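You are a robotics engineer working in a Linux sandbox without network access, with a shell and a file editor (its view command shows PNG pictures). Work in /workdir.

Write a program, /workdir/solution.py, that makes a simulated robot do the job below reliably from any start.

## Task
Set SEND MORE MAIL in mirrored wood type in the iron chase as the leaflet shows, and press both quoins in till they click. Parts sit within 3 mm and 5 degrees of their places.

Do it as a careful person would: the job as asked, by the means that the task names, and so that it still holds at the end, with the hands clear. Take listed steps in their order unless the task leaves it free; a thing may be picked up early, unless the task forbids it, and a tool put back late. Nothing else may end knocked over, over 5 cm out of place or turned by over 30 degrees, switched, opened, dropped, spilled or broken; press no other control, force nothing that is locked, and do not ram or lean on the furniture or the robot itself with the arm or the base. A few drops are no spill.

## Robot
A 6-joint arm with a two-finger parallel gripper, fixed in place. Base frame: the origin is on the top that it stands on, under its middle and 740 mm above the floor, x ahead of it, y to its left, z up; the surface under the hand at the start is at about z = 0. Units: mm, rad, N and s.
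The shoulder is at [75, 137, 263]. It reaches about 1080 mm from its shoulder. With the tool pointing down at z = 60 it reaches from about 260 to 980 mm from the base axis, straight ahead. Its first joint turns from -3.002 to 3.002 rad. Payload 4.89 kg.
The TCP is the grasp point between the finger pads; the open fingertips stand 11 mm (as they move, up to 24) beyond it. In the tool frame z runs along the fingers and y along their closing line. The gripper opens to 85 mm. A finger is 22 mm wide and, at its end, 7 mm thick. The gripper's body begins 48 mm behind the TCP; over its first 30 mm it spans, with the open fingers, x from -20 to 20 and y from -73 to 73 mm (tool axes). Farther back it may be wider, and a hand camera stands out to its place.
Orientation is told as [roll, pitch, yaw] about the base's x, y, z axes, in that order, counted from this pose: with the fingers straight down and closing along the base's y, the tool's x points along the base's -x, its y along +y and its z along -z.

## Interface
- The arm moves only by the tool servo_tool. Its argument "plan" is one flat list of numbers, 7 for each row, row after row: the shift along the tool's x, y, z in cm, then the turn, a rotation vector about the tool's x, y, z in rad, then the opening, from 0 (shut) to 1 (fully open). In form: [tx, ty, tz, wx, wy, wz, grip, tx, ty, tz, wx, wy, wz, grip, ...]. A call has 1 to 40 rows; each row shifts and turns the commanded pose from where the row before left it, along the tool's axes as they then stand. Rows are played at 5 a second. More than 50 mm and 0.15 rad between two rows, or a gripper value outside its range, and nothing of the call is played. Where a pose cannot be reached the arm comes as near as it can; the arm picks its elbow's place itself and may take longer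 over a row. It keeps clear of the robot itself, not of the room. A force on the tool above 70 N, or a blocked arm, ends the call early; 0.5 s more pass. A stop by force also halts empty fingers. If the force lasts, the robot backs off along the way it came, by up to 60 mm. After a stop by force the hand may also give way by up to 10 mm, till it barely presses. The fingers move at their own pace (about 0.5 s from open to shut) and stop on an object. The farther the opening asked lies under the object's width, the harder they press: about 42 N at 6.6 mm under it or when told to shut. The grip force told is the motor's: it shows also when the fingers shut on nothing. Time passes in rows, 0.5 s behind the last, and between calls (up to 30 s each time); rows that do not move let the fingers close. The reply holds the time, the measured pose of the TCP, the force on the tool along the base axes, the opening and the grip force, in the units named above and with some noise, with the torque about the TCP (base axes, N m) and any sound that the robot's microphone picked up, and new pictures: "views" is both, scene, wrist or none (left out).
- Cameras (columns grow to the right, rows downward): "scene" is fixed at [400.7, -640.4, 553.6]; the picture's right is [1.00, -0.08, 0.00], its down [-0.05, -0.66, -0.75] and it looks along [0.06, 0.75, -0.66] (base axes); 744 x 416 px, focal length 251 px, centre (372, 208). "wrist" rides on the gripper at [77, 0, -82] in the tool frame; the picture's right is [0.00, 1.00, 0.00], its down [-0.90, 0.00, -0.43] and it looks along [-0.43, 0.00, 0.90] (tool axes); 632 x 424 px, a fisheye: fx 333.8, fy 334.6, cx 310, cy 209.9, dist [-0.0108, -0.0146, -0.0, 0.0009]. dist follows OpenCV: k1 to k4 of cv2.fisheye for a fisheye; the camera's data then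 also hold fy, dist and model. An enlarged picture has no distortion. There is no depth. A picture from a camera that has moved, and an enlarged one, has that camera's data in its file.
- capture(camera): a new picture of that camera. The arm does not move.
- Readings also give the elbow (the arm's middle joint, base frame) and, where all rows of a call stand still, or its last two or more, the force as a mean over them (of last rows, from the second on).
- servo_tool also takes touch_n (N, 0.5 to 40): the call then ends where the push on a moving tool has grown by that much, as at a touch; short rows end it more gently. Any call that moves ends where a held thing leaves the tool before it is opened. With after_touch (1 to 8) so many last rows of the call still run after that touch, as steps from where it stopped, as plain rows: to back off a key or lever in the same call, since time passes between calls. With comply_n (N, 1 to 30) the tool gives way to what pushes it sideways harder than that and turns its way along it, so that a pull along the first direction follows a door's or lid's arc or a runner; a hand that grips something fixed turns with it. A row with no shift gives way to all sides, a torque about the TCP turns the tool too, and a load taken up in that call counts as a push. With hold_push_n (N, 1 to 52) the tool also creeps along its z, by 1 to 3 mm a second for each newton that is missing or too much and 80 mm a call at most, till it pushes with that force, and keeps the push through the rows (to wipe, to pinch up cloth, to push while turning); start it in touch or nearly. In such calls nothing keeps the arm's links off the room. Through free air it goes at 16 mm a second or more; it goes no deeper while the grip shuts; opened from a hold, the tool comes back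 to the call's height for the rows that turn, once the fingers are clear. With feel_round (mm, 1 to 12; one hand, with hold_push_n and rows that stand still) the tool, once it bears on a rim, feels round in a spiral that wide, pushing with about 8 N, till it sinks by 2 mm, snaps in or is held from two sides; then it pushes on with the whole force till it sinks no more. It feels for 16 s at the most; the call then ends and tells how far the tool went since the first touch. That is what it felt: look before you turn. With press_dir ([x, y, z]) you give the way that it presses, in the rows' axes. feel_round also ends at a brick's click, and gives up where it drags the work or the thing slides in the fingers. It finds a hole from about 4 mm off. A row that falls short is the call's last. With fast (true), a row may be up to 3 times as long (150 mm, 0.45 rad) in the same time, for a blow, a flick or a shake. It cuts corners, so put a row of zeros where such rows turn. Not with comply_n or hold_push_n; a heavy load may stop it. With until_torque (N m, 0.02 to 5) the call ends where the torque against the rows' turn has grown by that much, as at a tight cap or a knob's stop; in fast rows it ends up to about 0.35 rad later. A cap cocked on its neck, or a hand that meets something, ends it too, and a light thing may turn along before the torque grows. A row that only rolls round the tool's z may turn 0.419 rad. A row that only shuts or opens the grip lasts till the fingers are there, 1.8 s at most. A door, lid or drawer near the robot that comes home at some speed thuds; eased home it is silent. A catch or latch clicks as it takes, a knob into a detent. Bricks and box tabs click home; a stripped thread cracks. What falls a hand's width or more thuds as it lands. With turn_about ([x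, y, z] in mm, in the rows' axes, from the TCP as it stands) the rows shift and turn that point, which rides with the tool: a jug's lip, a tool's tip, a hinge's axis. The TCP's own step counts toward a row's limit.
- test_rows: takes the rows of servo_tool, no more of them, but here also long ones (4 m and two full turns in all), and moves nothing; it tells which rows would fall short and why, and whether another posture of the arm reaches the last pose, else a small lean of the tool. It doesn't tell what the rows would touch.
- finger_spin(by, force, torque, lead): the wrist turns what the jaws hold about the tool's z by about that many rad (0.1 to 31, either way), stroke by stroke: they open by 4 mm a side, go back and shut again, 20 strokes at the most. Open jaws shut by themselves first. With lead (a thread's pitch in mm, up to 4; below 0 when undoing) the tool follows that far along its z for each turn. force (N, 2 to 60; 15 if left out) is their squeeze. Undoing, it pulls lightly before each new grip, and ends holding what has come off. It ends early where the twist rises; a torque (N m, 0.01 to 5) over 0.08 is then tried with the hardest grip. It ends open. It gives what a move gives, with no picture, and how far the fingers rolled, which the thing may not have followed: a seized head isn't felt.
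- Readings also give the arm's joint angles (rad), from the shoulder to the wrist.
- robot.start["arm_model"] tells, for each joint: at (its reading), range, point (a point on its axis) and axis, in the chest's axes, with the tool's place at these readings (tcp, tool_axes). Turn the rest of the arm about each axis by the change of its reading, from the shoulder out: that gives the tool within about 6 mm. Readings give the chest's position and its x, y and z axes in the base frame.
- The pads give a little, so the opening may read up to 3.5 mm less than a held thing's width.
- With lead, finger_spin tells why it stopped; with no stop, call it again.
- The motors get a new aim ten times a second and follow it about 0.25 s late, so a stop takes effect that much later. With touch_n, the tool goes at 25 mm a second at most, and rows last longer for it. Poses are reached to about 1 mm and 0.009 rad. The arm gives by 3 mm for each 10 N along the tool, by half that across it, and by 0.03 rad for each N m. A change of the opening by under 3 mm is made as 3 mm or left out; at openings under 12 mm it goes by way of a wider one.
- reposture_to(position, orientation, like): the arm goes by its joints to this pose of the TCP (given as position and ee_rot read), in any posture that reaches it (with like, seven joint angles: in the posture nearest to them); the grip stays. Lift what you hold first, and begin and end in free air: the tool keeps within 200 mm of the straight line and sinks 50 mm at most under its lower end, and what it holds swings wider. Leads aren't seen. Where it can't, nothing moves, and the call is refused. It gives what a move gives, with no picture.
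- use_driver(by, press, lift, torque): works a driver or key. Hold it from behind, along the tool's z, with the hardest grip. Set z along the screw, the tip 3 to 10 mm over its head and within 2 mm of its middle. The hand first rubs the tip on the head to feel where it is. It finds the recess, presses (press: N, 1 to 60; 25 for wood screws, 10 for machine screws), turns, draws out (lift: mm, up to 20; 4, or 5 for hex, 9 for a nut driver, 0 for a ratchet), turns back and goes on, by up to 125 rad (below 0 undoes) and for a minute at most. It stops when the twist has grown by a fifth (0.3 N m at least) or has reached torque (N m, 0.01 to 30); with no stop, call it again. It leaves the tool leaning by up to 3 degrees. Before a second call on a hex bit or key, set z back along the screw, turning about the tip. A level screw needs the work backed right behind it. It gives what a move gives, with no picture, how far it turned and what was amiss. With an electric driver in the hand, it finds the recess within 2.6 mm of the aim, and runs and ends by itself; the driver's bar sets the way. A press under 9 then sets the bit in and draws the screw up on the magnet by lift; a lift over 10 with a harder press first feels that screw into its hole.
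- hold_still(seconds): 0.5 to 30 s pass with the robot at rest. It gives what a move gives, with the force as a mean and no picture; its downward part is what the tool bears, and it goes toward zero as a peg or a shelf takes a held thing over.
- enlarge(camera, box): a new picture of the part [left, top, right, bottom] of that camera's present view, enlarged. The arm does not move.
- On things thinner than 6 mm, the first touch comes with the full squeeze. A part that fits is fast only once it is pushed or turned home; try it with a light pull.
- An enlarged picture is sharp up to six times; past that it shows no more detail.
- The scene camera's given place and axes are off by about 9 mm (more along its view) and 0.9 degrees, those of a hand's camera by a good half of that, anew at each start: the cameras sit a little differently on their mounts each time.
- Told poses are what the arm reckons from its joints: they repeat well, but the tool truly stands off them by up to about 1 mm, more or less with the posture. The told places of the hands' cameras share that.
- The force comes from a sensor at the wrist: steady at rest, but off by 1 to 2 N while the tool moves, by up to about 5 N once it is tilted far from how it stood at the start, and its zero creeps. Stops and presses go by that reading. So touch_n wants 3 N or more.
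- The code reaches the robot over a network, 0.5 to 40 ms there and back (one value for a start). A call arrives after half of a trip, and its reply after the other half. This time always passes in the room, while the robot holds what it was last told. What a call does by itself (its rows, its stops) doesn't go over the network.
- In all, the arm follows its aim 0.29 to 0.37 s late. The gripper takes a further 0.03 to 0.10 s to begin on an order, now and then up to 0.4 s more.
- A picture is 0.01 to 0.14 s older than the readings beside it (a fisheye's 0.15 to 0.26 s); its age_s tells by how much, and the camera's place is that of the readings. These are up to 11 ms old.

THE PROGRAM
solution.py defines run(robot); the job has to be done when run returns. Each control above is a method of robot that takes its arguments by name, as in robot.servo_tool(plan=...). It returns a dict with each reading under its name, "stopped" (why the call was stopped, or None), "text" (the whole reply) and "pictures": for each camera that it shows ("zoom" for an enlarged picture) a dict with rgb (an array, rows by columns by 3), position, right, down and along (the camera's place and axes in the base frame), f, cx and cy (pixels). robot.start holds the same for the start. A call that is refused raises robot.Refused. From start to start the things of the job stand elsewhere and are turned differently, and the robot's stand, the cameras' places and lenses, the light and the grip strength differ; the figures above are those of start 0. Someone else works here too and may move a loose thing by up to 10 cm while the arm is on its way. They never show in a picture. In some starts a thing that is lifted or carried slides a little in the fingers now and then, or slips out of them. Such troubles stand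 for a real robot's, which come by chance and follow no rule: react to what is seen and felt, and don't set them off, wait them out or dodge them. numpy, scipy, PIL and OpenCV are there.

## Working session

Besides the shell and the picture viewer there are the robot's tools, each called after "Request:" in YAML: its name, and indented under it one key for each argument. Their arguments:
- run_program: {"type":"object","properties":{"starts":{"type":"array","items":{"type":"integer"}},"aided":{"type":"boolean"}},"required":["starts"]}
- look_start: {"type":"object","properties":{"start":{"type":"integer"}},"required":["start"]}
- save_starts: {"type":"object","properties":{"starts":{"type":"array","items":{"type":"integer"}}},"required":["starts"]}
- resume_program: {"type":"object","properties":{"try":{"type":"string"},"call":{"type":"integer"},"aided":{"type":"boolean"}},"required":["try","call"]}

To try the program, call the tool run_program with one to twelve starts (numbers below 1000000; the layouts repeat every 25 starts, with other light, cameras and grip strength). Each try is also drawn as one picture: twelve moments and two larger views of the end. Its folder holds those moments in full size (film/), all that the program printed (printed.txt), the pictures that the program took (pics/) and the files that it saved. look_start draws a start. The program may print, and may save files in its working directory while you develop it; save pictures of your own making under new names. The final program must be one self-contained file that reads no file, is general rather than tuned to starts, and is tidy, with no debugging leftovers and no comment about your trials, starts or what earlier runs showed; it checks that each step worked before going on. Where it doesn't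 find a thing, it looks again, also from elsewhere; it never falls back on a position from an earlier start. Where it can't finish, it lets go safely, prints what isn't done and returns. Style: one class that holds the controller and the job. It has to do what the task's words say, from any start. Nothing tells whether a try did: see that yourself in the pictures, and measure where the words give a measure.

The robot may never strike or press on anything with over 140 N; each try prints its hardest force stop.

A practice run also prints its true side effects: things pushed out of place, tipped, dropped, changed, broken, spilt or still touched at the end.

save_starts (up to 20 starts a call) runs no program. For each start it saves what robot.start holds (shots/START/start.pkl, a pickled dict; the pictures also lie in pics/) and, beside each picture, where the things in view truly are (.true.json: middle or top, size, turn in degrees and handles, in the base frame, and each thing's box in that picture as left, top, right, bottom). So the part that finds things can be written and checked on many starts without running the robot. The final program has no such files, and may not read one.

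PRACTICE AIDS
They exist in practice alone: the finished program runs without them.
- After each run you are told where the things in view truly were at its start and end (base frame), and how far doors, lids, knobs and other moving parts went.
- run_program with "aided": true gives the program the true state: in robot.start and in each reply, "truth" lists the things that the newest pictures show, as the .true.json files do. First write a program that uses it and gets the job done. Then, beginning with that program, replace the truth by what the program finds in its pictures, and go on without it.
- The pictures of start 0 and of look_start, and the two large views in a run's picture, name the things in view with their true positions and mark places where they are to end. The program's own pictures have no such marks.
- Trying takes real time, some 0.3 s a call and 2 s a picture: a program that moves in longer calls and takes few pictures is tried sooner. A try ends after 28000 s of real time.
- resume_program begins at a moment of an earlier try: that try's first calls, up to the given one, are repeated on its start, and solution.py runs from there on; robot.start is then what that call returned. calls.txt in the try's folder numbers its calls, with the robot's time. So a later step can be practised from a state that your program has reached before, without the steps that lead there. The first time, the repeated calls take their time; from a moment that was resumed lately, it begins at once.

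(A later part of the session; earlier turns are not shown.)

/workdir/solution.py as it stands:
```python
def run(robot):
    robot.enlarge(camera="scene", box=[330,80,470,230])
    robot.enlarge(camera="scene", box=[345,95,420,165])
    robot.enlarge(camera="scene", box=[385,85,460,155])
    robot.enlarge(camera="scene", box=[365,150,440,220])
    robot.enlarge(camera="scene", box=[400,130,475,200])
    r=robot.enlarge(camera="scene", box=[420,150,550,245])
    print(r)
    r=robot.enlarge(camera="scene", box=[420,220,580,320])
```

View /workdir/runs/003_start0/pics/001_zoom.png

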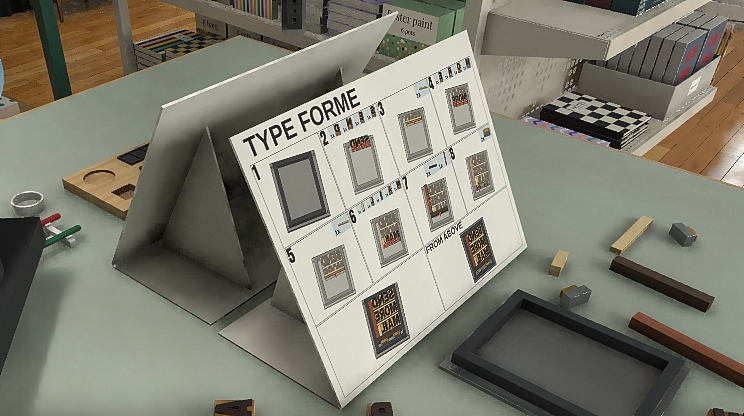

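View /workdir/runs/003_start0/pics/004_zoom.png

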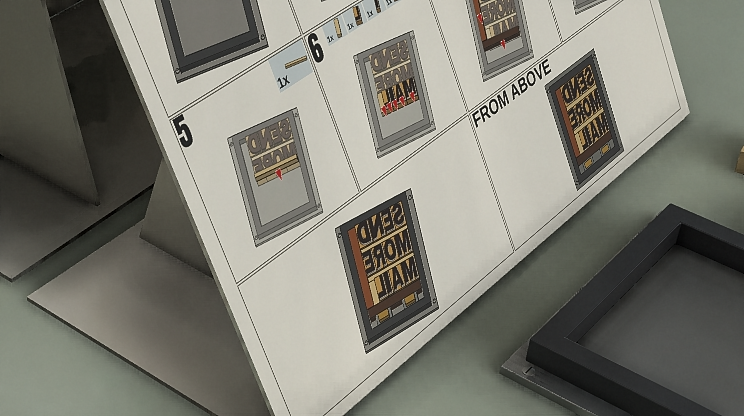

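View /workdir/runs/003_start0/pics/006_zoom.png

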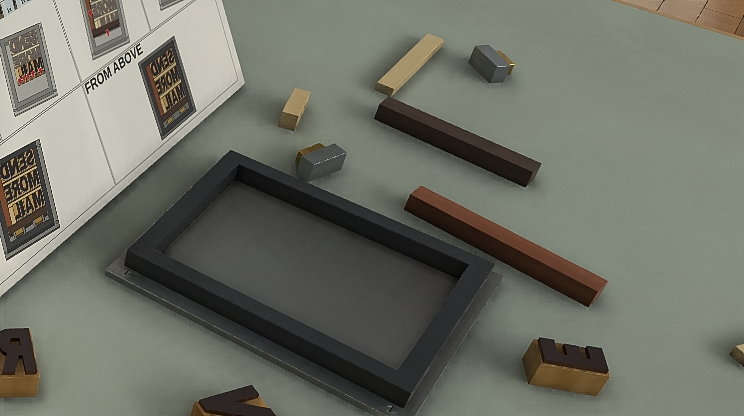

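View /workdir/runs/003_start0/film.png

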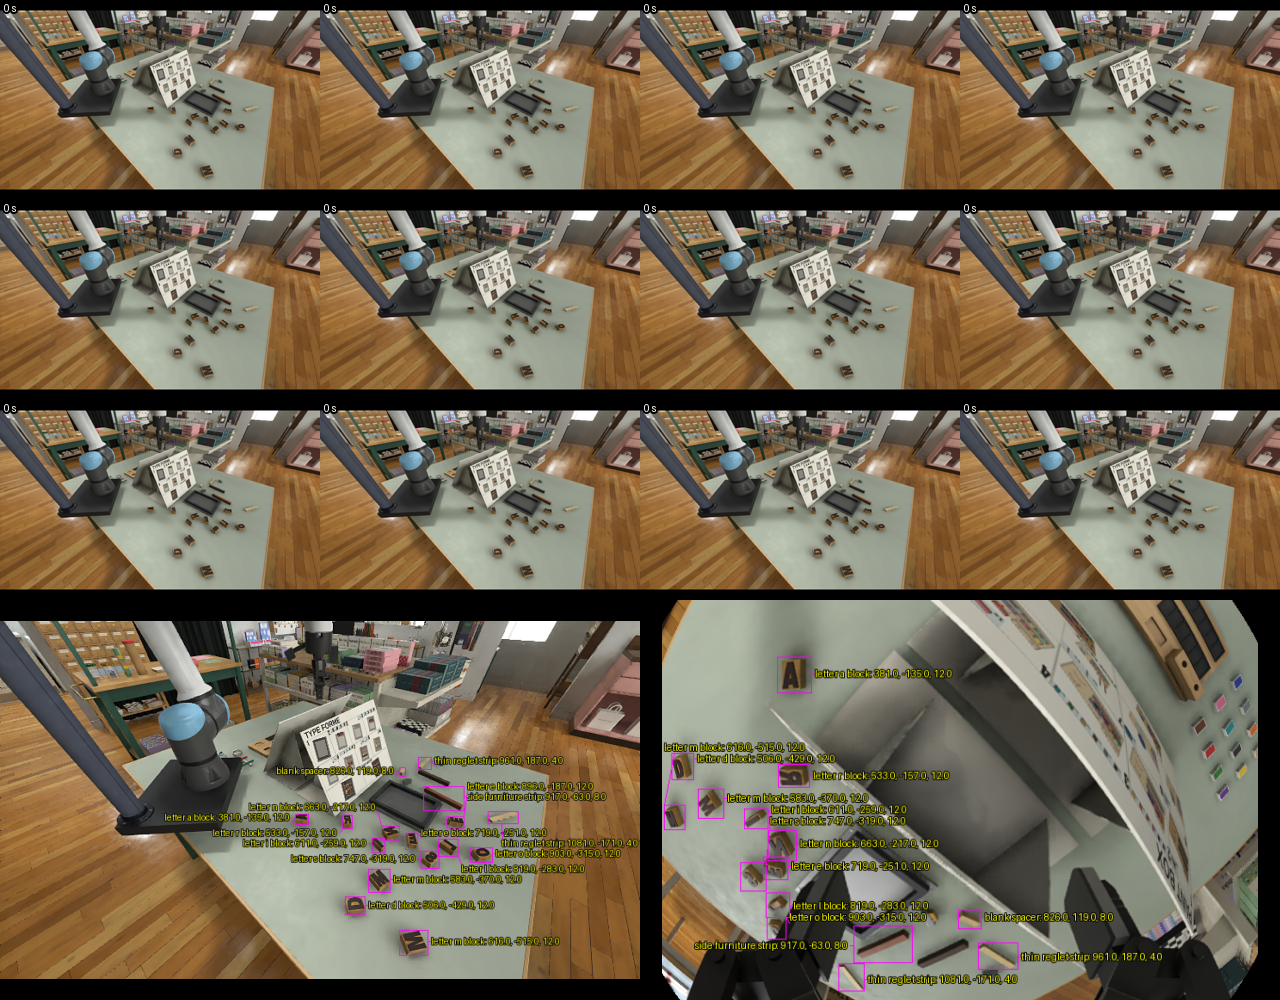

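```bash
cd /workdir; python3 -c "
import json,numpy as np
for s in range(12):
    seen={}
    for c in ('scene','wrist'):
        for t in json.load(open(f'shots/{s}/pics/000_{c}.true.json'))['things']:
            seen[(t['name'],tuple(t['centre']))]=t
    print('start',s,len(seen))
    for t in sorted(seen.values(),key=lambda t:t['name']):
        if s in (1,4) or not t['name'].startswith('letter') or t['tilt']!=0:
            print('   ',t['name'],t['centre'],t['size'],t['yaw'],t['tilt'],t['foot_top_z'],'r=%.0f'%np.hypot(*t['centre'][:2]),{k:v for k,v in t.items() if k not in ('name','centre','size','yaw','tilt','foot_top_z','box')})
    print('   letters r', sorted(int(np.hypot(*t['centre'][:2])) for t in seen.values() if t['name'].startswith('letter')))
"
```

```text
start 0 16
    blank spacer [826.0, 119.0, 8.0] [14.0, 42.0, 16.0] 146.0 0 [0.0, 16.0] r=835 {}
    side furniture strip [917.0, -63.0, 8.0] [17.0, 143.0, 16.0] 36.0 0 [0.0, 16.0] r=919 {}
    thin reglet strip [961.0, 187.0, 4.0] [114.0, 8.0, 16.0] -137.0 90 [0.0, 9.0] r=979 {}
    thin reglet strip [1081.0, -171.0, 4.0] [114.0, 8.0, 16.0] 13.0 90 [0.0, 9.0] r=1094 {}
   letters r [404, 555, 663, 663, 690, 697, 761, 802, 812, 866, 915, 956]
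start 1 16
    blank spacer [788.0, 110.0, 8.0] [14.0, 42.0, 16.0] -12.0 0 [0.0, 16.0] r=796 {}
    letter a block [667.0, -225.0, 12.0] [30.0, 42.0, 23.0] -45.0 0 [0.0, 23.0] r=704 {}
    letter d block [868.0, -95.0, 12.0] [31.0, 42.0, 23.0] -112.0 0 [0.0, 23.0] r=873 {}
    letter e block [420.0, -295.0, 12.0] [24.0, 42.0, 23.0] 138.0 0 [0.0, 23.0] r=513 {}
    letter e block [411.0, -122.0, 12.0] [24.0, 42.0, 23.0] 73.0 0 [0.0, 23.0] r=429 {}
    letter i block [787.0, -135.0, 12.0] [13.0, 42.0, 23.0] 59.0 0 [0.0, 23.0] r=798 {}
    letter l block [600.0, -146.0, 12.0] [22.0, 42.0, 23.0] 172.0 0 [0.0, 23.0] r=618 {}
    letter m block [321.0, -65.0, 12.0] [35.0, 42.0, 23.0] -50.0 0 [0.0, 23.0] r=328 {}
    letter m block [478.0, -317.0, 12.0] [35.0, 42.0, 23.0] -33.0 0 [0.0, 23.0] r=574 {}
    letter n block [631.0, -316.0, 12.0] [32.0, 42.0, 23.0] -145.0 0 [0.0, 23.0] r=706 {}
    letter o block [588.0, -261.0, 12.0] [29.0, 42.0, 23.0] -23.0 0 [0.0, 23.0] r=643 {}
    letter r block [533.0, -138.0, 12.0] [26.0, 42.0, 23.0] -46.0 0 [0.0, 23.0] r=551 {}
    letter s block [402.0, -379.0, 12.0] [27.0, 42.0, 23.0] -103.0 0 [0.0, 23.0] r=552 {}
    side furniture strip [882.0, 377.0, 8.0] [17.0, 143.0, 16.0] 21.0 0 [0.0, 16.0] r=959 {}
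    thin reglet strip [838.0, 206.0, 4.0] [114.0, 8.0, 16.0] -107.0 90 [0.0, 9.0] r=863 {}
    thin reglet strip [1019.0, -51.0, 4.0] [114.0, 8.0, 16.0] -73.0 90 [0.0, 9.0] r=1020 {}
   letters r [327, 428, 513, 550, 552, 573, 617, 643, 703, 705, 798, 873]
start 2 16
    blank spacer [940.0, -63.0, 8.0] [14.0, 42.0, 16.0] -159.0 0 [0.0, 16.0] r=942 {}
    side furniture strip [1000.0, 212.0, 8.0] [17.0, 143.0, 16.0] -144.0 0 [0.0, 16.0] r=1022 {}
    thin reglet strip [1007.0, 32.0, 4.0] [114.0, 8.0, 16.0] 49.0 90 [0.0, 9.0] r=1008 {}
    thin reglet strip [949.0, -158.0, 4.0] [114.0, 8.0, 16.0] 127.0 90 [0.0, 9.0] r=962 {}
   letters r [475, 549, 586, 596, 648, 675, 730, 760, 816, 893, 921, 948]
start 3 16
    blank spacer [800.0, 291.0, 8.0] [14.0, 42.0, 16.0] 53.0 0 [0.0, 16.0] r=851 {}
    side furniture strip [879.0, 20.0, 8.0] [17.0, 143.0, 16.0] -43.0 0 [0.0, 16.0] r=879 {}
    thin reglet strip [965.0, -43.0, 4.0] [114.0, 8.0, 16.0] -29.0 90 [0.0, 9.0] r=966 {}
    thin reglet strip [1078.0, 66.0, 4.0] [114.0, 8.0, 16.0] -15.0 90 [0.0, 9.0] r=1080 {}
   letters r [397, 491, 505, 563, 574, 602, 654, 660, 678, 761, 839, 851]
start 4 16
    blank spacer [419.0, -258.0, 8.0] [14.0, 42.0, 16.0] -115.0 0 [0.0, 16.0] r=492 {}
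    letter a block [353.0, -747.0, 12.0] [30.0, 42.0, 23.0] -80.0 0 [0.0, 23.0] r=826 {}
    letter d block [110.0, -810.0, 12.0] [31.0, 42.0, 23.0] 59.0 0 [0.0, 23.0] r=817 {}
    letter e block [458.0, -643.0, 12.0] [24.0, 42.0, 23.0] -160.0 0 [0.0, 23.0] r=789 {}
    letter e block [355.0, -925.0, 12.0] [24.0, 42.0, 23.0] -174.0 0 [0.0, 23.0] r=991 {}
    letter i block [514.0, -744.0, 12.0] [13.0, 42.0, 23.0] 80.0 0 [0.0, 23.0] r=904 {}
    letter l block [539.0, -512.0, 12.0] [22.0, 42.0, 23.0] 52.0 0 [0.0, 23.0] r=743 {}
    letter m block [306.0, -612.0, 12.0] [35.0, 42.0, 23.0] 145.0 0 [0.0, 23.0] r=684 {}
    letter m block [392.0, -679.0, 12.0] [35.0, 42.0, 23.0] -168.0 0 [0.0, 23.0] r=784 {}
    letter n block [516.0, -906.0, 12.0] [32.0, 42.0, 23.0] -69.0 0 [0.0, 23.0] r=1043 {}
    letter o block [278.0, -720.0, 12.0] [29.0, 42.0, 23.0] -56.0 0 [0.0, 23.0] r=772 {}
    letter r block [449.0, -889.0, 12.0] [26.0, 42.0, 23.0] 170.0 0 [0.0, 23.0] r=996 {}
    letter s block [438.0, -805.0, 12.0] [27.0, 42.0, 23.0] 7.0 0 [0.0, 23.0] r=916 {}
    side furniture strip [394.0, -118.0, 8.0] [17.0, 143.0, 16.0] -86.0 0 [0.0, 16.0] r=411 {}
    thin reglet strip [644.0, -250.0, 4.0] [114.0, 8.0, 16.0] 76.0 90 [0.0, 9.0] r=691 {}
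    thin reglet strip [363.0, -350.0, 4.0] [114.0, 8.0, 16.0] -21.0 90 [0.0, 9.0] r=504 {}
   letters r [684, 743, 771, 784, 789, 817, 826, 904, 916, 990, 995, 1042]
start 5 16
    blank spacer [937.0, 115.0, 8.0] [14.0, 42.0, 16.0] 178.0 0 [0.0, 16.0] r=944 {}
    side furniture strip [716.0, 144.0, 8.0] [17.0, 143.0, 16.0] -135.0 0 [0.0, 16.0] r=730 {}
    thin reglet strip [735.0, 409.0, 4.0] [114.0, 8.0, 16.0] -132.0 90 [0.0, 9.0] r=841 {}
    thin reglet strip [1048.0, 95.0, 4.0] [114.0, 8.0, 16.0] 3.0 90 [0.0, 9.0] r=1052 {}
   letters r [265, 347, 464, 470, 582, 588, 594, 657, 686, 741, 820, 828]
start 6 16
    blank spacer [905.0, 328.0, 8.0] [14.0, 42.0, 16.0] -61.0 0 [0.0, 16.0] r=963 {}
    side furniture strip [759.0, 325.0, 8.0] [17.0, 143.0, 16.0] -166.0 0 [0.0, 16.0] r=826 {}
    thin reglet strip [856.0, 177.0, 4.0] [114.0, 8.0, 16.0] 80.0 90 [0.0, 9.0] r=874 {}
    thin reglet strip [962.0, -100.0, 4.0] [114.0, 8.0, 16.0] -59.0 90 [0.0, 9.0] r=967 {}
   letters r [442, 459, 506, 538, 583, 590, 646, 648, 696, 729, 815, 868]
start 7 16
    blank spacer [553.0, 88.0, 8.0] [14.0, 42.0, 16.0] -53.0 0 [0.0, 16.0] r=560 {}
    side furniture strip [511.0, 324.0, 8.0] [17.0, 143.0, 16.0] -37.0 0 [0.0, 16.0] r=605 {}
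    thin reglet strip [295.0, 155.0, 4.0] [114.0, 8.0, 16.0] 36.0 90 [0.0, 9.0] r=333 {}
    thin reglet strip [775.0, 232.0, 4.0] [114.0, 8.0, 16.0] -117.0 90 [0.0, 9.0] r=809 {}
   letters r [763, 783, 798, 831, 861, 879, 890, 906, 937, 978, 1045, 1054]
start 8 16
    blank spacer [771.0, 211.0, 8.0] [14.0, 42.0, 16.0] 77.0 0 [0.0, 16.0] r=799 {}
    side furniture strip [1061.0, -62.0, 8.0] [17.0, 143.0, 16.0] -2.0 0 [0.0, 16.0] r=1063 {}
    thin reglet strip [976.0, 79.0, 4.0] [114.0, 8.0, 16.0] 167.0 90 [0.0, 9.0] r=979 {}
    thin reglet strip [895.0, -3.0, 4.0] [114.0, 8.0, 16.0] 49.0 90 [0.0, 9.0] r=895 {}
   letters r [350, 543, 551, 579, 614, 633, 670, 708, 709, 832, 889, 921]
start 9 16
    blank spacer [764.0, -663.0, 8.0] [14.0, 42.0, 16.0] -9.0 0 [0.0, 16.0] r=1012 {}
    side furniture strip [536.0, -560.0, 8.0] [17.0, 143.0, 16.0] -4.0 0 [0.0, 16.0] r=775 {}
    thin reglet strip [708.0, -370.0, 4.0] [114.0, 8.0, 16.0] 74.0 90 [0.0, 9.0] r=799 {}
    thin reglet strip [777.0, -543.0, 4.0] [114.0, 8.0, 16.0] 93.0 90 [0.0, 9.0] r=948 {}
   letters r [337, 414, 420, 578, 602, 642, 642, 686, 749, 803, 825, 877]
start 10 16
    blank spacer [794.0, 84.0, 8.0] [14.0, 42.0, 16.0] -144.0 0 [0.0, 16.0] r=798 {}
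    side furniture strip [953.0, -19.0, 8.0] [17.0, 143.0, 16.0] -37.0 0 [0.0, 16.0] r=953 {}
    thin reglet strip [831.0, -176.0, 4.0] [114.0, 8.0, 16.0] -46.0 90 [0.0, 9.0] r=849 {}
    thin reglet strip [835.0, 300.0, 4.0] [114.0, 8.0, 16.0] -65.0 90 [0.0, 9.0] r=887 {}
   letters r [230, 403, 453, 517, 538, 606, 609, 645, 647, 676, 713, 865]
start 11 16
    blank spacer [476.0, -273.0, 8.0] [14.0, 42.0, 16.0] -9.0 0 [0.0, 16.0] r=549 {}
    side furniture strip [346.0, -587.0, 8.0] [17.0, 143.0, 16.0] 103.0 0 [0.0, 16.0] r=681 {}
    thin reglet strip [310.0, -280.0, 4.0] [114.0, 8.0, 16.0] 158.0 90 [0.0, 9.0] r=418 {}
    thin reglet strip [517.0, -221.0, 4.0] [114.0, 8.0, 16.0] 98.0 90 [0.0, 9.0] r=562 {}
   letters r [735, 745, 758, 765, 793, 840, 868, 889, 924, 943, 948, 965]
```

```bash
cd /workdir; python3 -c "
import json,numpy as np
c=json.load(open('runs/003_start0/pics/001_zoom.json'))
def ray(c,u,v): return np.array(c['along'])+np.array(c['right'])*(u-c['cx'])/c['f']+np.array(c['down'])*(v-c['cy'])/c['f']
def hit(c,u,v,z):
    d=ray(c,u,v);p=np.array(c['position']);return p+d*(z-p[2])/d[2]
print(hit(c,341,408,0),hit(c,527,246,0))
for z in (200,230,260,290): print(hit(c,230,138,z),hit(c,467,31,z),np.linalg.norm(hit(c,230,138,z)-hit(c,467,31,z)))
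c=json.load(open('runs/003_start0/pics/006_zoom.json'))
for p in [(232,151),(494,263),(404,394),(126,251)]: print(hit(c,*p,20))
for p in [(238,166),(472,265),(396,372),(150,250)]: print(hit(c,*p,20))
print(hit(c,322,160,10),hit(c,490,62,10))
"
```

```text
[ 494.56457924 -105.57473215    0.        ] [809.40287037 202.30199395   0.        ]
[386.11499568 158.09781537 200.        ] [777.35717408 541.01985073 200.        ] 547.4483786808206
[387.35241121  90.35195999 230.        ] [745.40096587 440.78626611 230.        ] 501.0019664624254
[388.58982673  22.60610462 260.        ] [713.44475766 340.55268148 260.        ] 454.55555424403
[389.82724225 -45.13975076 290.        ] [681.48854945 240.31909686 290.        ] 408.10914202563447
[749.73931262  70.02038563  20.        ]
[895.97527786 -80.43035542  20.        ]
[ 775.19637305 -197.78021      20.        ]
[631.56730529 -46.37219314  20.        ]
[747.98890134  49.48256017  20.        ]
[878.91378825 -81.28574587  20.        ]
[ 778.31583409 -178.87197154   20.        ]
[649.54093304 -46.65327768  20.        ]
[826.80800087  65.08424939  10.        ] [1042.46934283  202.70399597   10.        ]
```

```bash
cd /workdir; cat > lib0.py <<'E'
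import numpy as np, cv2, pickle
from scipy.spatial.transform import Rotation as Rot
R0=np.diag([-1.,1.,-1.])
def rmat(rpy): return Rot.from_euler('xyz',rpy).as_matrix()@R0
def rpy(R): return Rot.from_matrix(R@R0).as_euler('xyz')
def Rz(a): return Rot.from_rotvec([0,0,a]).as_matrix()
def Ry(a): return Rot.from_rotvec([0,a,0]).as_matrix()
def Rx(a): return Rot.from_rotvec([a,0,0]).as_matrix()
class Arm:
    def __init__(s,robot):
        s.r=robot; s.last=robot.start; s.g=min(1,robot.start['opening']/85); s.sync()
    def sync(s):
        s.p=np.array(s.last['position'],float); s.R=rmat(s.last['ee_rot'])
    def rows(s,p,R,g,step=40,turn=0.13):
        p=np.array(p,float)
        rv=Rot.from_matrix(s.R.T@R).as_rotvec()
        n=int(max(1,np.ceil(np.linalg.norm(p-s.p)/step),np.ceil(np.linalg.norm(rv)/turn)))
        out=[];Rc=s.R.copy();d=(p-s.p)/n
        for i in range(n):
            out.append(list(Rc.T@d/10)+list(rv/n)+[g]); Rc=Rc@Rot.from_rotvec(rv/n).as_matrix()
        return out
    def go(s,p,R=None,g=None,step=40,turn=0.13,still=0,**kw):
        R=s.R if R is None else R
        if g is not None: s.g=g
        rows=s.rows(p,R,s.g,step,turn)+[[0]*6+[s.g]]*still
        for i in range(0,len(rows),40):
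            s.last=s.r.servo_tool(plan=[float(x) for r in rows[i:i+40] for x in r],**kw)
            if s.last['stopped']: break
        s.p=np.array(p,float); s.R=R
        err=np.array(s.last['position'])-s.p
        print('go',np.round(p,1),'err',np.round(err,1),np.round(Rot.from_matrix(rmat(s.last['ee_rot'])@R.T).as_rotvec(),3),'F',s.last['ft_force'],'op',s.last['opening'],s.last['gripper_force'],'t',s.last['time'],s.last['stopped'])
        if s.last['stopped']: s.sync()
        return s.last
CAMP=np.array([77.,0,-82])
E
cat lib0.py > solution.py; cat >> solution.py <<'E'
def run(robot):
    a=Arm(robot)
    a.go([456,90,420])
    R=Rz(np.radians(134.5))@Ry(np.radians(-28))@R0
    a.go([720,-100,420],Rz(np.radians(90))@R0)
    c=np.array([790,-95,345.])
    r=a.go(c-R@CAMP,R,still=2,views='both')
    print(r['text'])
    for b in ([130,40,490,280],[130,40,250,130],[220,40,340,130],[300,40,420,130],[380,40,500,130]):
        robot.enlarge(camera='wrist',box=b)
E
```

```text
(no output)
```

Request:
run_program:
  starts: [0]

```text
start 0: the program ran to its end; ended at 7 s after 8 calls; force stops 0; side effects: none; picture: runs/004_start0/film.png
truly, at the start (base frame, mm): side furniture strip middle [917.0, -63.0, 8.0], turned 36.0 degrees; letter s block middle [747.0, -319.0, 12.0], turned -57.0 degrees; letter e block middle [719.0, -251.0, 12.0], turned -12.0 degrees; letter n block middle [663.0, -217.0, 12.0], turned 105.0 degrees; letter d block middle [506.0, -429.0, 12.0], turned -88.0 degrees; thin reglet strip middle [961.0, 187.0, 4.0], turned -137.0 degrees; letter m block middle [616.0, -515.0, 12.0], turned 96.0 degrees; letter o block middle [903.0, -315.0, 12.0], turned 99.0 degrees; letter r block middle [533.0, -157.0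, 12.0], turned -2.0 degrees; letter e block middle [896.0, -187.0, 12.0], turned -109.0 degrees; thin reglet strip middle [1081.0, -171.0, 4.0], turned 13.0 degrees; letter m block middle [583.0, -370.0, 12.0], turned 27.0 degrees; letter a block middle [381.0, -135.0, 12.0], turned 86.0 degrees; letter i block middle [611.0, -259.0, 12.0], turned 25.0 degrees; letter l block middle [819.0, -283.0, 12.0], turned 33.0 degrees; blank spacer middle [826.0, 119.0, 8.0], turned 146.0 degrees
truly, at the end (base frame, mm): side furniture strip middle [917.0, -63.0, 8.0], turned 36.0 degrees; letter s block middle [747.0, -319.0, 12.0], turned -57.0 degrees; letter e block middle [719.0, -251.0, 12.0], turned -12.0 degrees; letter n block middle [663.0, -217.0, 12.0], turned 105.0 degrees; letter d block middle [506.0, -429.0, 12.0], turned -88.0 degrees; thin reglet strip middle [961.0, 187.0, 4.0], turned -137.0 degrees; letter m block middle [616.0, -515.0, 12.0], turned 96.0 degrees; letter o block middle [903.0, -315.0, 12.0], turned 99.0 degrees; letter r block middle [533.0, -157.0, 12.0], turned -2.0 degrees; letter e block middle [896.0, -187.0, 12.0], turned -109.0 degrees; thin reglet strip middle [1081.0, -171.0, 4.0], turned 13.0 degrees; letter m block middle [583.0, -370.0, 12.0], turned 27.0 degrees; letter a block middle [381.0, -135.0, 12.0], turned 86.0 degrees; letter i block middle [611.0, -259.0, 12.0], turned 25.0 degrees; letter l block middle [819.0, -283.0, 12.0], turned 33.0 degrees; blank spacer middle [826.0, 119.0, 8.0], turned 146.0 degrees
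go [456  90 420] err [0.  0.1 0.2] [ 0.    -0.002  0.   ] F [-0.5, 0.0, -0.1] op 85.2 0.1 t 1.1 None
go [ 720 -100  420] err [ 0.1 -0.6  0.1] [ 0.002 -0.002 -0.002] F [-0.3, 0.3, 0.5] op 85.2 0.1 t 4.4 None
go [715.4 -19.1 308.7] err [-0.3 -0.6 -0.2] [-0.004 -0.004  0.001] F [0.6, 0.4, 0.6] op 85.2 0.0 t 7.0 None
time: 7.0
position: [715.1, -19.7, 308.5]
ee_rot: [0.0, -0.483, 2.348]
ft_force: [0.6, 0.4, 0.6]
mean force: [0.3, 0.04, 0.34]
torque: [-0.09, 0.04, 0.05]
opening: 85.2
gripper_force: 0.0
joint angles: [-0.318, 0.623, 0.0, 1.058, 1.244, 1.354, -2.712]
elbow: [298.1, -70.9, 608.1]
joints allow a turn about the tool's z of: [5.76, -0.349]
chest position: [0.2, -0.1, 263.0]
chest axes: [[1.0, 0.0, 0.0], [0.0, 1.0, 0.0], [0.0, 0.0, 1.0]]
```

View /workdir/runs/004_start0/pics/003_wrist.png

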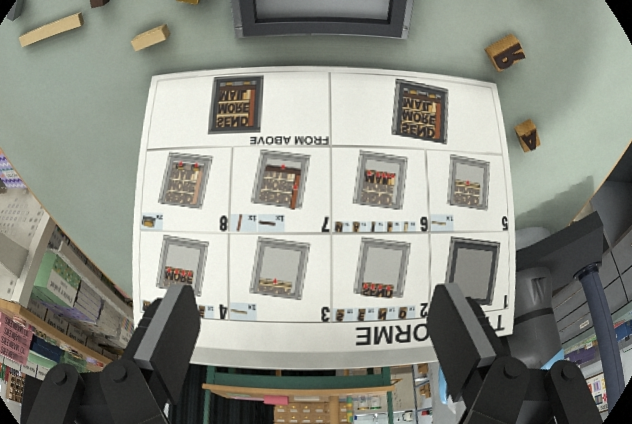

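```bash
cd /workdir; ls runs/004_start0/pics; cat runs/004_start0/pics/00[45]_zoom.json
```

```text
000_scene.json
000_scene.png
000_wrist.json
000_wrist.png
003_scene.json
003_scene.png
003_wrist.json
003_wrist.png
004_zoom.json
004_zoom.png
005_zoom.json
005_zoom.png
006_zoom.json
006_zoom.png
007_zoom.json
007_zoom.png
008_zoom.json
008_zoom.png
{"position": [789.6, -95.7, 345.4], "right": [-0.7132, -0.701, -0.0011], "down": [-0.4209, 0.4269, 0.8004], "along": [-0.5605, 0.5713, -0.5994], "f": 467.2, "cx": 315.8, "cy": 408.9, "age_s": 0.237}{"position": [789.6, -95.7, 345.4], "right": [-0.7132, -0.7009, -0.0011], "down": [-0.4209, 0.427, 0.8004], "along": [-0.5605, 0.5713, -0.5995], "f": 1287.2, "cx": 870.5, "cy": 884.3, "age_s": 0.244}
```

```bash
cd /workdir; cat lib0.py > solution.py; cat >> solution.py <<'E'
def run(robot):
    a=Arm(robot)
    a.go([456,90,420])
    R=Rz(np.radians(134.5))@Ry(np.radians(-28))@R0
    a.go([720,-100,420],Rz(np.radians(90))@R0)
    c=np.array([790,-95,345.])
    r=a.go(c-R@CAMP,R,still=2,views='wrist')
    for (u,v) in [(237,104),(420,110),(187,190),(282,190),(380,190),(468,190),(282,277),(380,277)]:
        robot.enlarge(camera='wrist',box=[u-66,v-44,u+66,v+44])
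    r=a.go(c-R@CAMP+np.array([-20,20,70]),R,still=2,views='wrist')
    for (u,v) in [(187,210),(468,210)]:
        robot.enlarge(camera='wrist',box=[u-66,v-44,u+66,v+44])
E
```

```text
(no output)
```

Request:
run_program:
  starts: [0]

```text
start 0: the program ran to its end; ended at 9 s after 14 calls; force stops 0; side effects: none; picture: runs/005_start0/film.png
truly, at the start (base frame, mm): side furniture strip middle [917.0, -63.0, 8.0], turned 36.0 degrees; letter s block middle [747.0, -319.0, 12.0], turned -57.0 degrees; letter e block middle [719.0, -251.0, 12.0], turned -12.0 degrees; letter n block middle [663.0, -217.0, 12.0], turned 105.0 degrees; letter d block middle [506.0, -429.0, 12.0], turned -88.0 degrees; thin reglet strip middle [961.0, 187.0, 4.0], turned -137.0 degrees; letter m block middle [616.0, -515.0, 12.0], turned 96.0 degrees; letter o block middle [903.0, -315.0, 12.0], turned 99.0 degrees; letter r block middle [533.0, -157.0, 12.0], turned -2.0 degrees; letter e block middle [896.0, -187.0, 12.0], turned -109.0 degrees; thin reglet strip middle [1081.0, -171.0, 4.0], turned 13.0 degrees; letter m block middle [583.0, -370.0, 12.0], turned 27.0 degrees; letter a block middle [381.0, -135.0, 12.0], turned 86.0 degrees; letter i block middle [611.0, -259.0, 12.0], turned 25.0 degrees; letter l block middle [819.0, -283.0, 12.0], turned 33.0 degrees; blank spacer middle [826.0, 119.0, 8.0], turned 146.0 degrees
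truly, at the end (base frame, mm): side furniture strip middle [917.0, -63.0, 8.0], turned 36.0 degrees; letter s block middle [747.0, -319.0, 12.0], turned -57.0 degrees; letter e block middle [719.0, -251.0, 12.0], turned -12.0 degrees; letter n block middle [663.0, -217.0, 12.0], turned 105.0 degrees; letter d block middle [506.0, -429.0, 12.0], turned -88.0 degrees; thin reglet strip middle [961.0, 187.0, 4.0], turned -137.0 degrees; letter m block middle [616.0, -515.0, 12.0], turned 96.0 degrees; letter o block middle [903.0, -315.0, 12.0], turned 99.0 degrees; letter r block middle [533.0, -157.0, 12.0], turned -2.0 degrees; letter e block middle [896.0, -187.0, 12.0], turned -109.0 degrees; thin reglet strip middle [1081.0, -171.0, 4.0], turned 13.0 degrees; letter m block middle [583.0, -370.0, 12.0], turned 27.0 degrees; letter a block middle [381.0, -135.0, 12.0], turned 86.0 degrees; letter i block middle [611.0, -259.0, 12.0], turned 25.0 degrees; letter l block middle [819.0, -283.0, 12.0], turned 33.0 degrees; blank spacer middle [826.0, 119.0, 8.0], turned 146.0 degrees
go [456  90 420] err [0.  0.1 0.2] [ 0.    -0.002  0.   ] F [-0.5, 0.0, -0.1] op 85.2 0.1 t 1.1 None
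go [ 720 -100  420] err [ 0.1 -0.6  0.1] [ 0.002 -0.002 -0.002] F [-0.3, 0.3, 0.5] op 85.2 0.1 t 4.4 None
go [715.4 -19.1 308.7] err [-0.3 -0.6 -0.2] [-0.004 -0.004  0.001] F [0.6, 0.4, 0.6] op 85.2 0.0 t 7.0 None
go [695.4   0.9 378.7] err [-0.4 -0.7 -0.1] [-0.004 -0.004 -0.001] F [0.6, 0.1, -0.1] op 85.2 0.1 t 8.8 None
```

```bash
cd /workdir; ls runs/005_start0/pics/*.png; python3 -c "
import cv2,numpy as np,glob
f=sorted(glob.glob('runs/005_start0/pics/*zoom.png'))
ims=[cv2.imread(x)[::-1,::-1] for x in f]
cv2.imwrite('v/l1.png',np.hstack([cv2.resize(i[:,140:500],None,fx=2,fy=2,interpolation=cv2.INTER_CUBIC) for i in ims[:2]]))
cv2.imwrite('v/l2.png',np.vstack([np.hstack([ims[7],ims[6]]),np.hstack([ims[8],ims[5]])]))
cv2.imwrite('v/l3.png',np.vstack([np.hstack([ims[4],ims[3]]),np.hstack([ims[2],ims[9]])]))
"
```

```text
runs/005_start0/pics/000_scene.png
runs/005_start0/pics/000_wrist.png
runs/005_start0/pics/003_wrist.png
runs/005_start0/pics/005_zoom.png
runs/005_start0/pics/006_zoom.png
runs/005_start0/pics/007_zoom.png
runs/005_start0/pics/008_zoom.png
runs/005_start0/pics/009_zoom.png
runs/005_start0/pics/010_zoom.png
runs/005_start0/pics/011_zoom.png
runs/005_start0/pics/012_zoom.png
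runs/005_start0/pics/013_wrist.png
runs/005_start0/pics/014_zoom.png
runs/005_start0/pics/015_zoom.png
```

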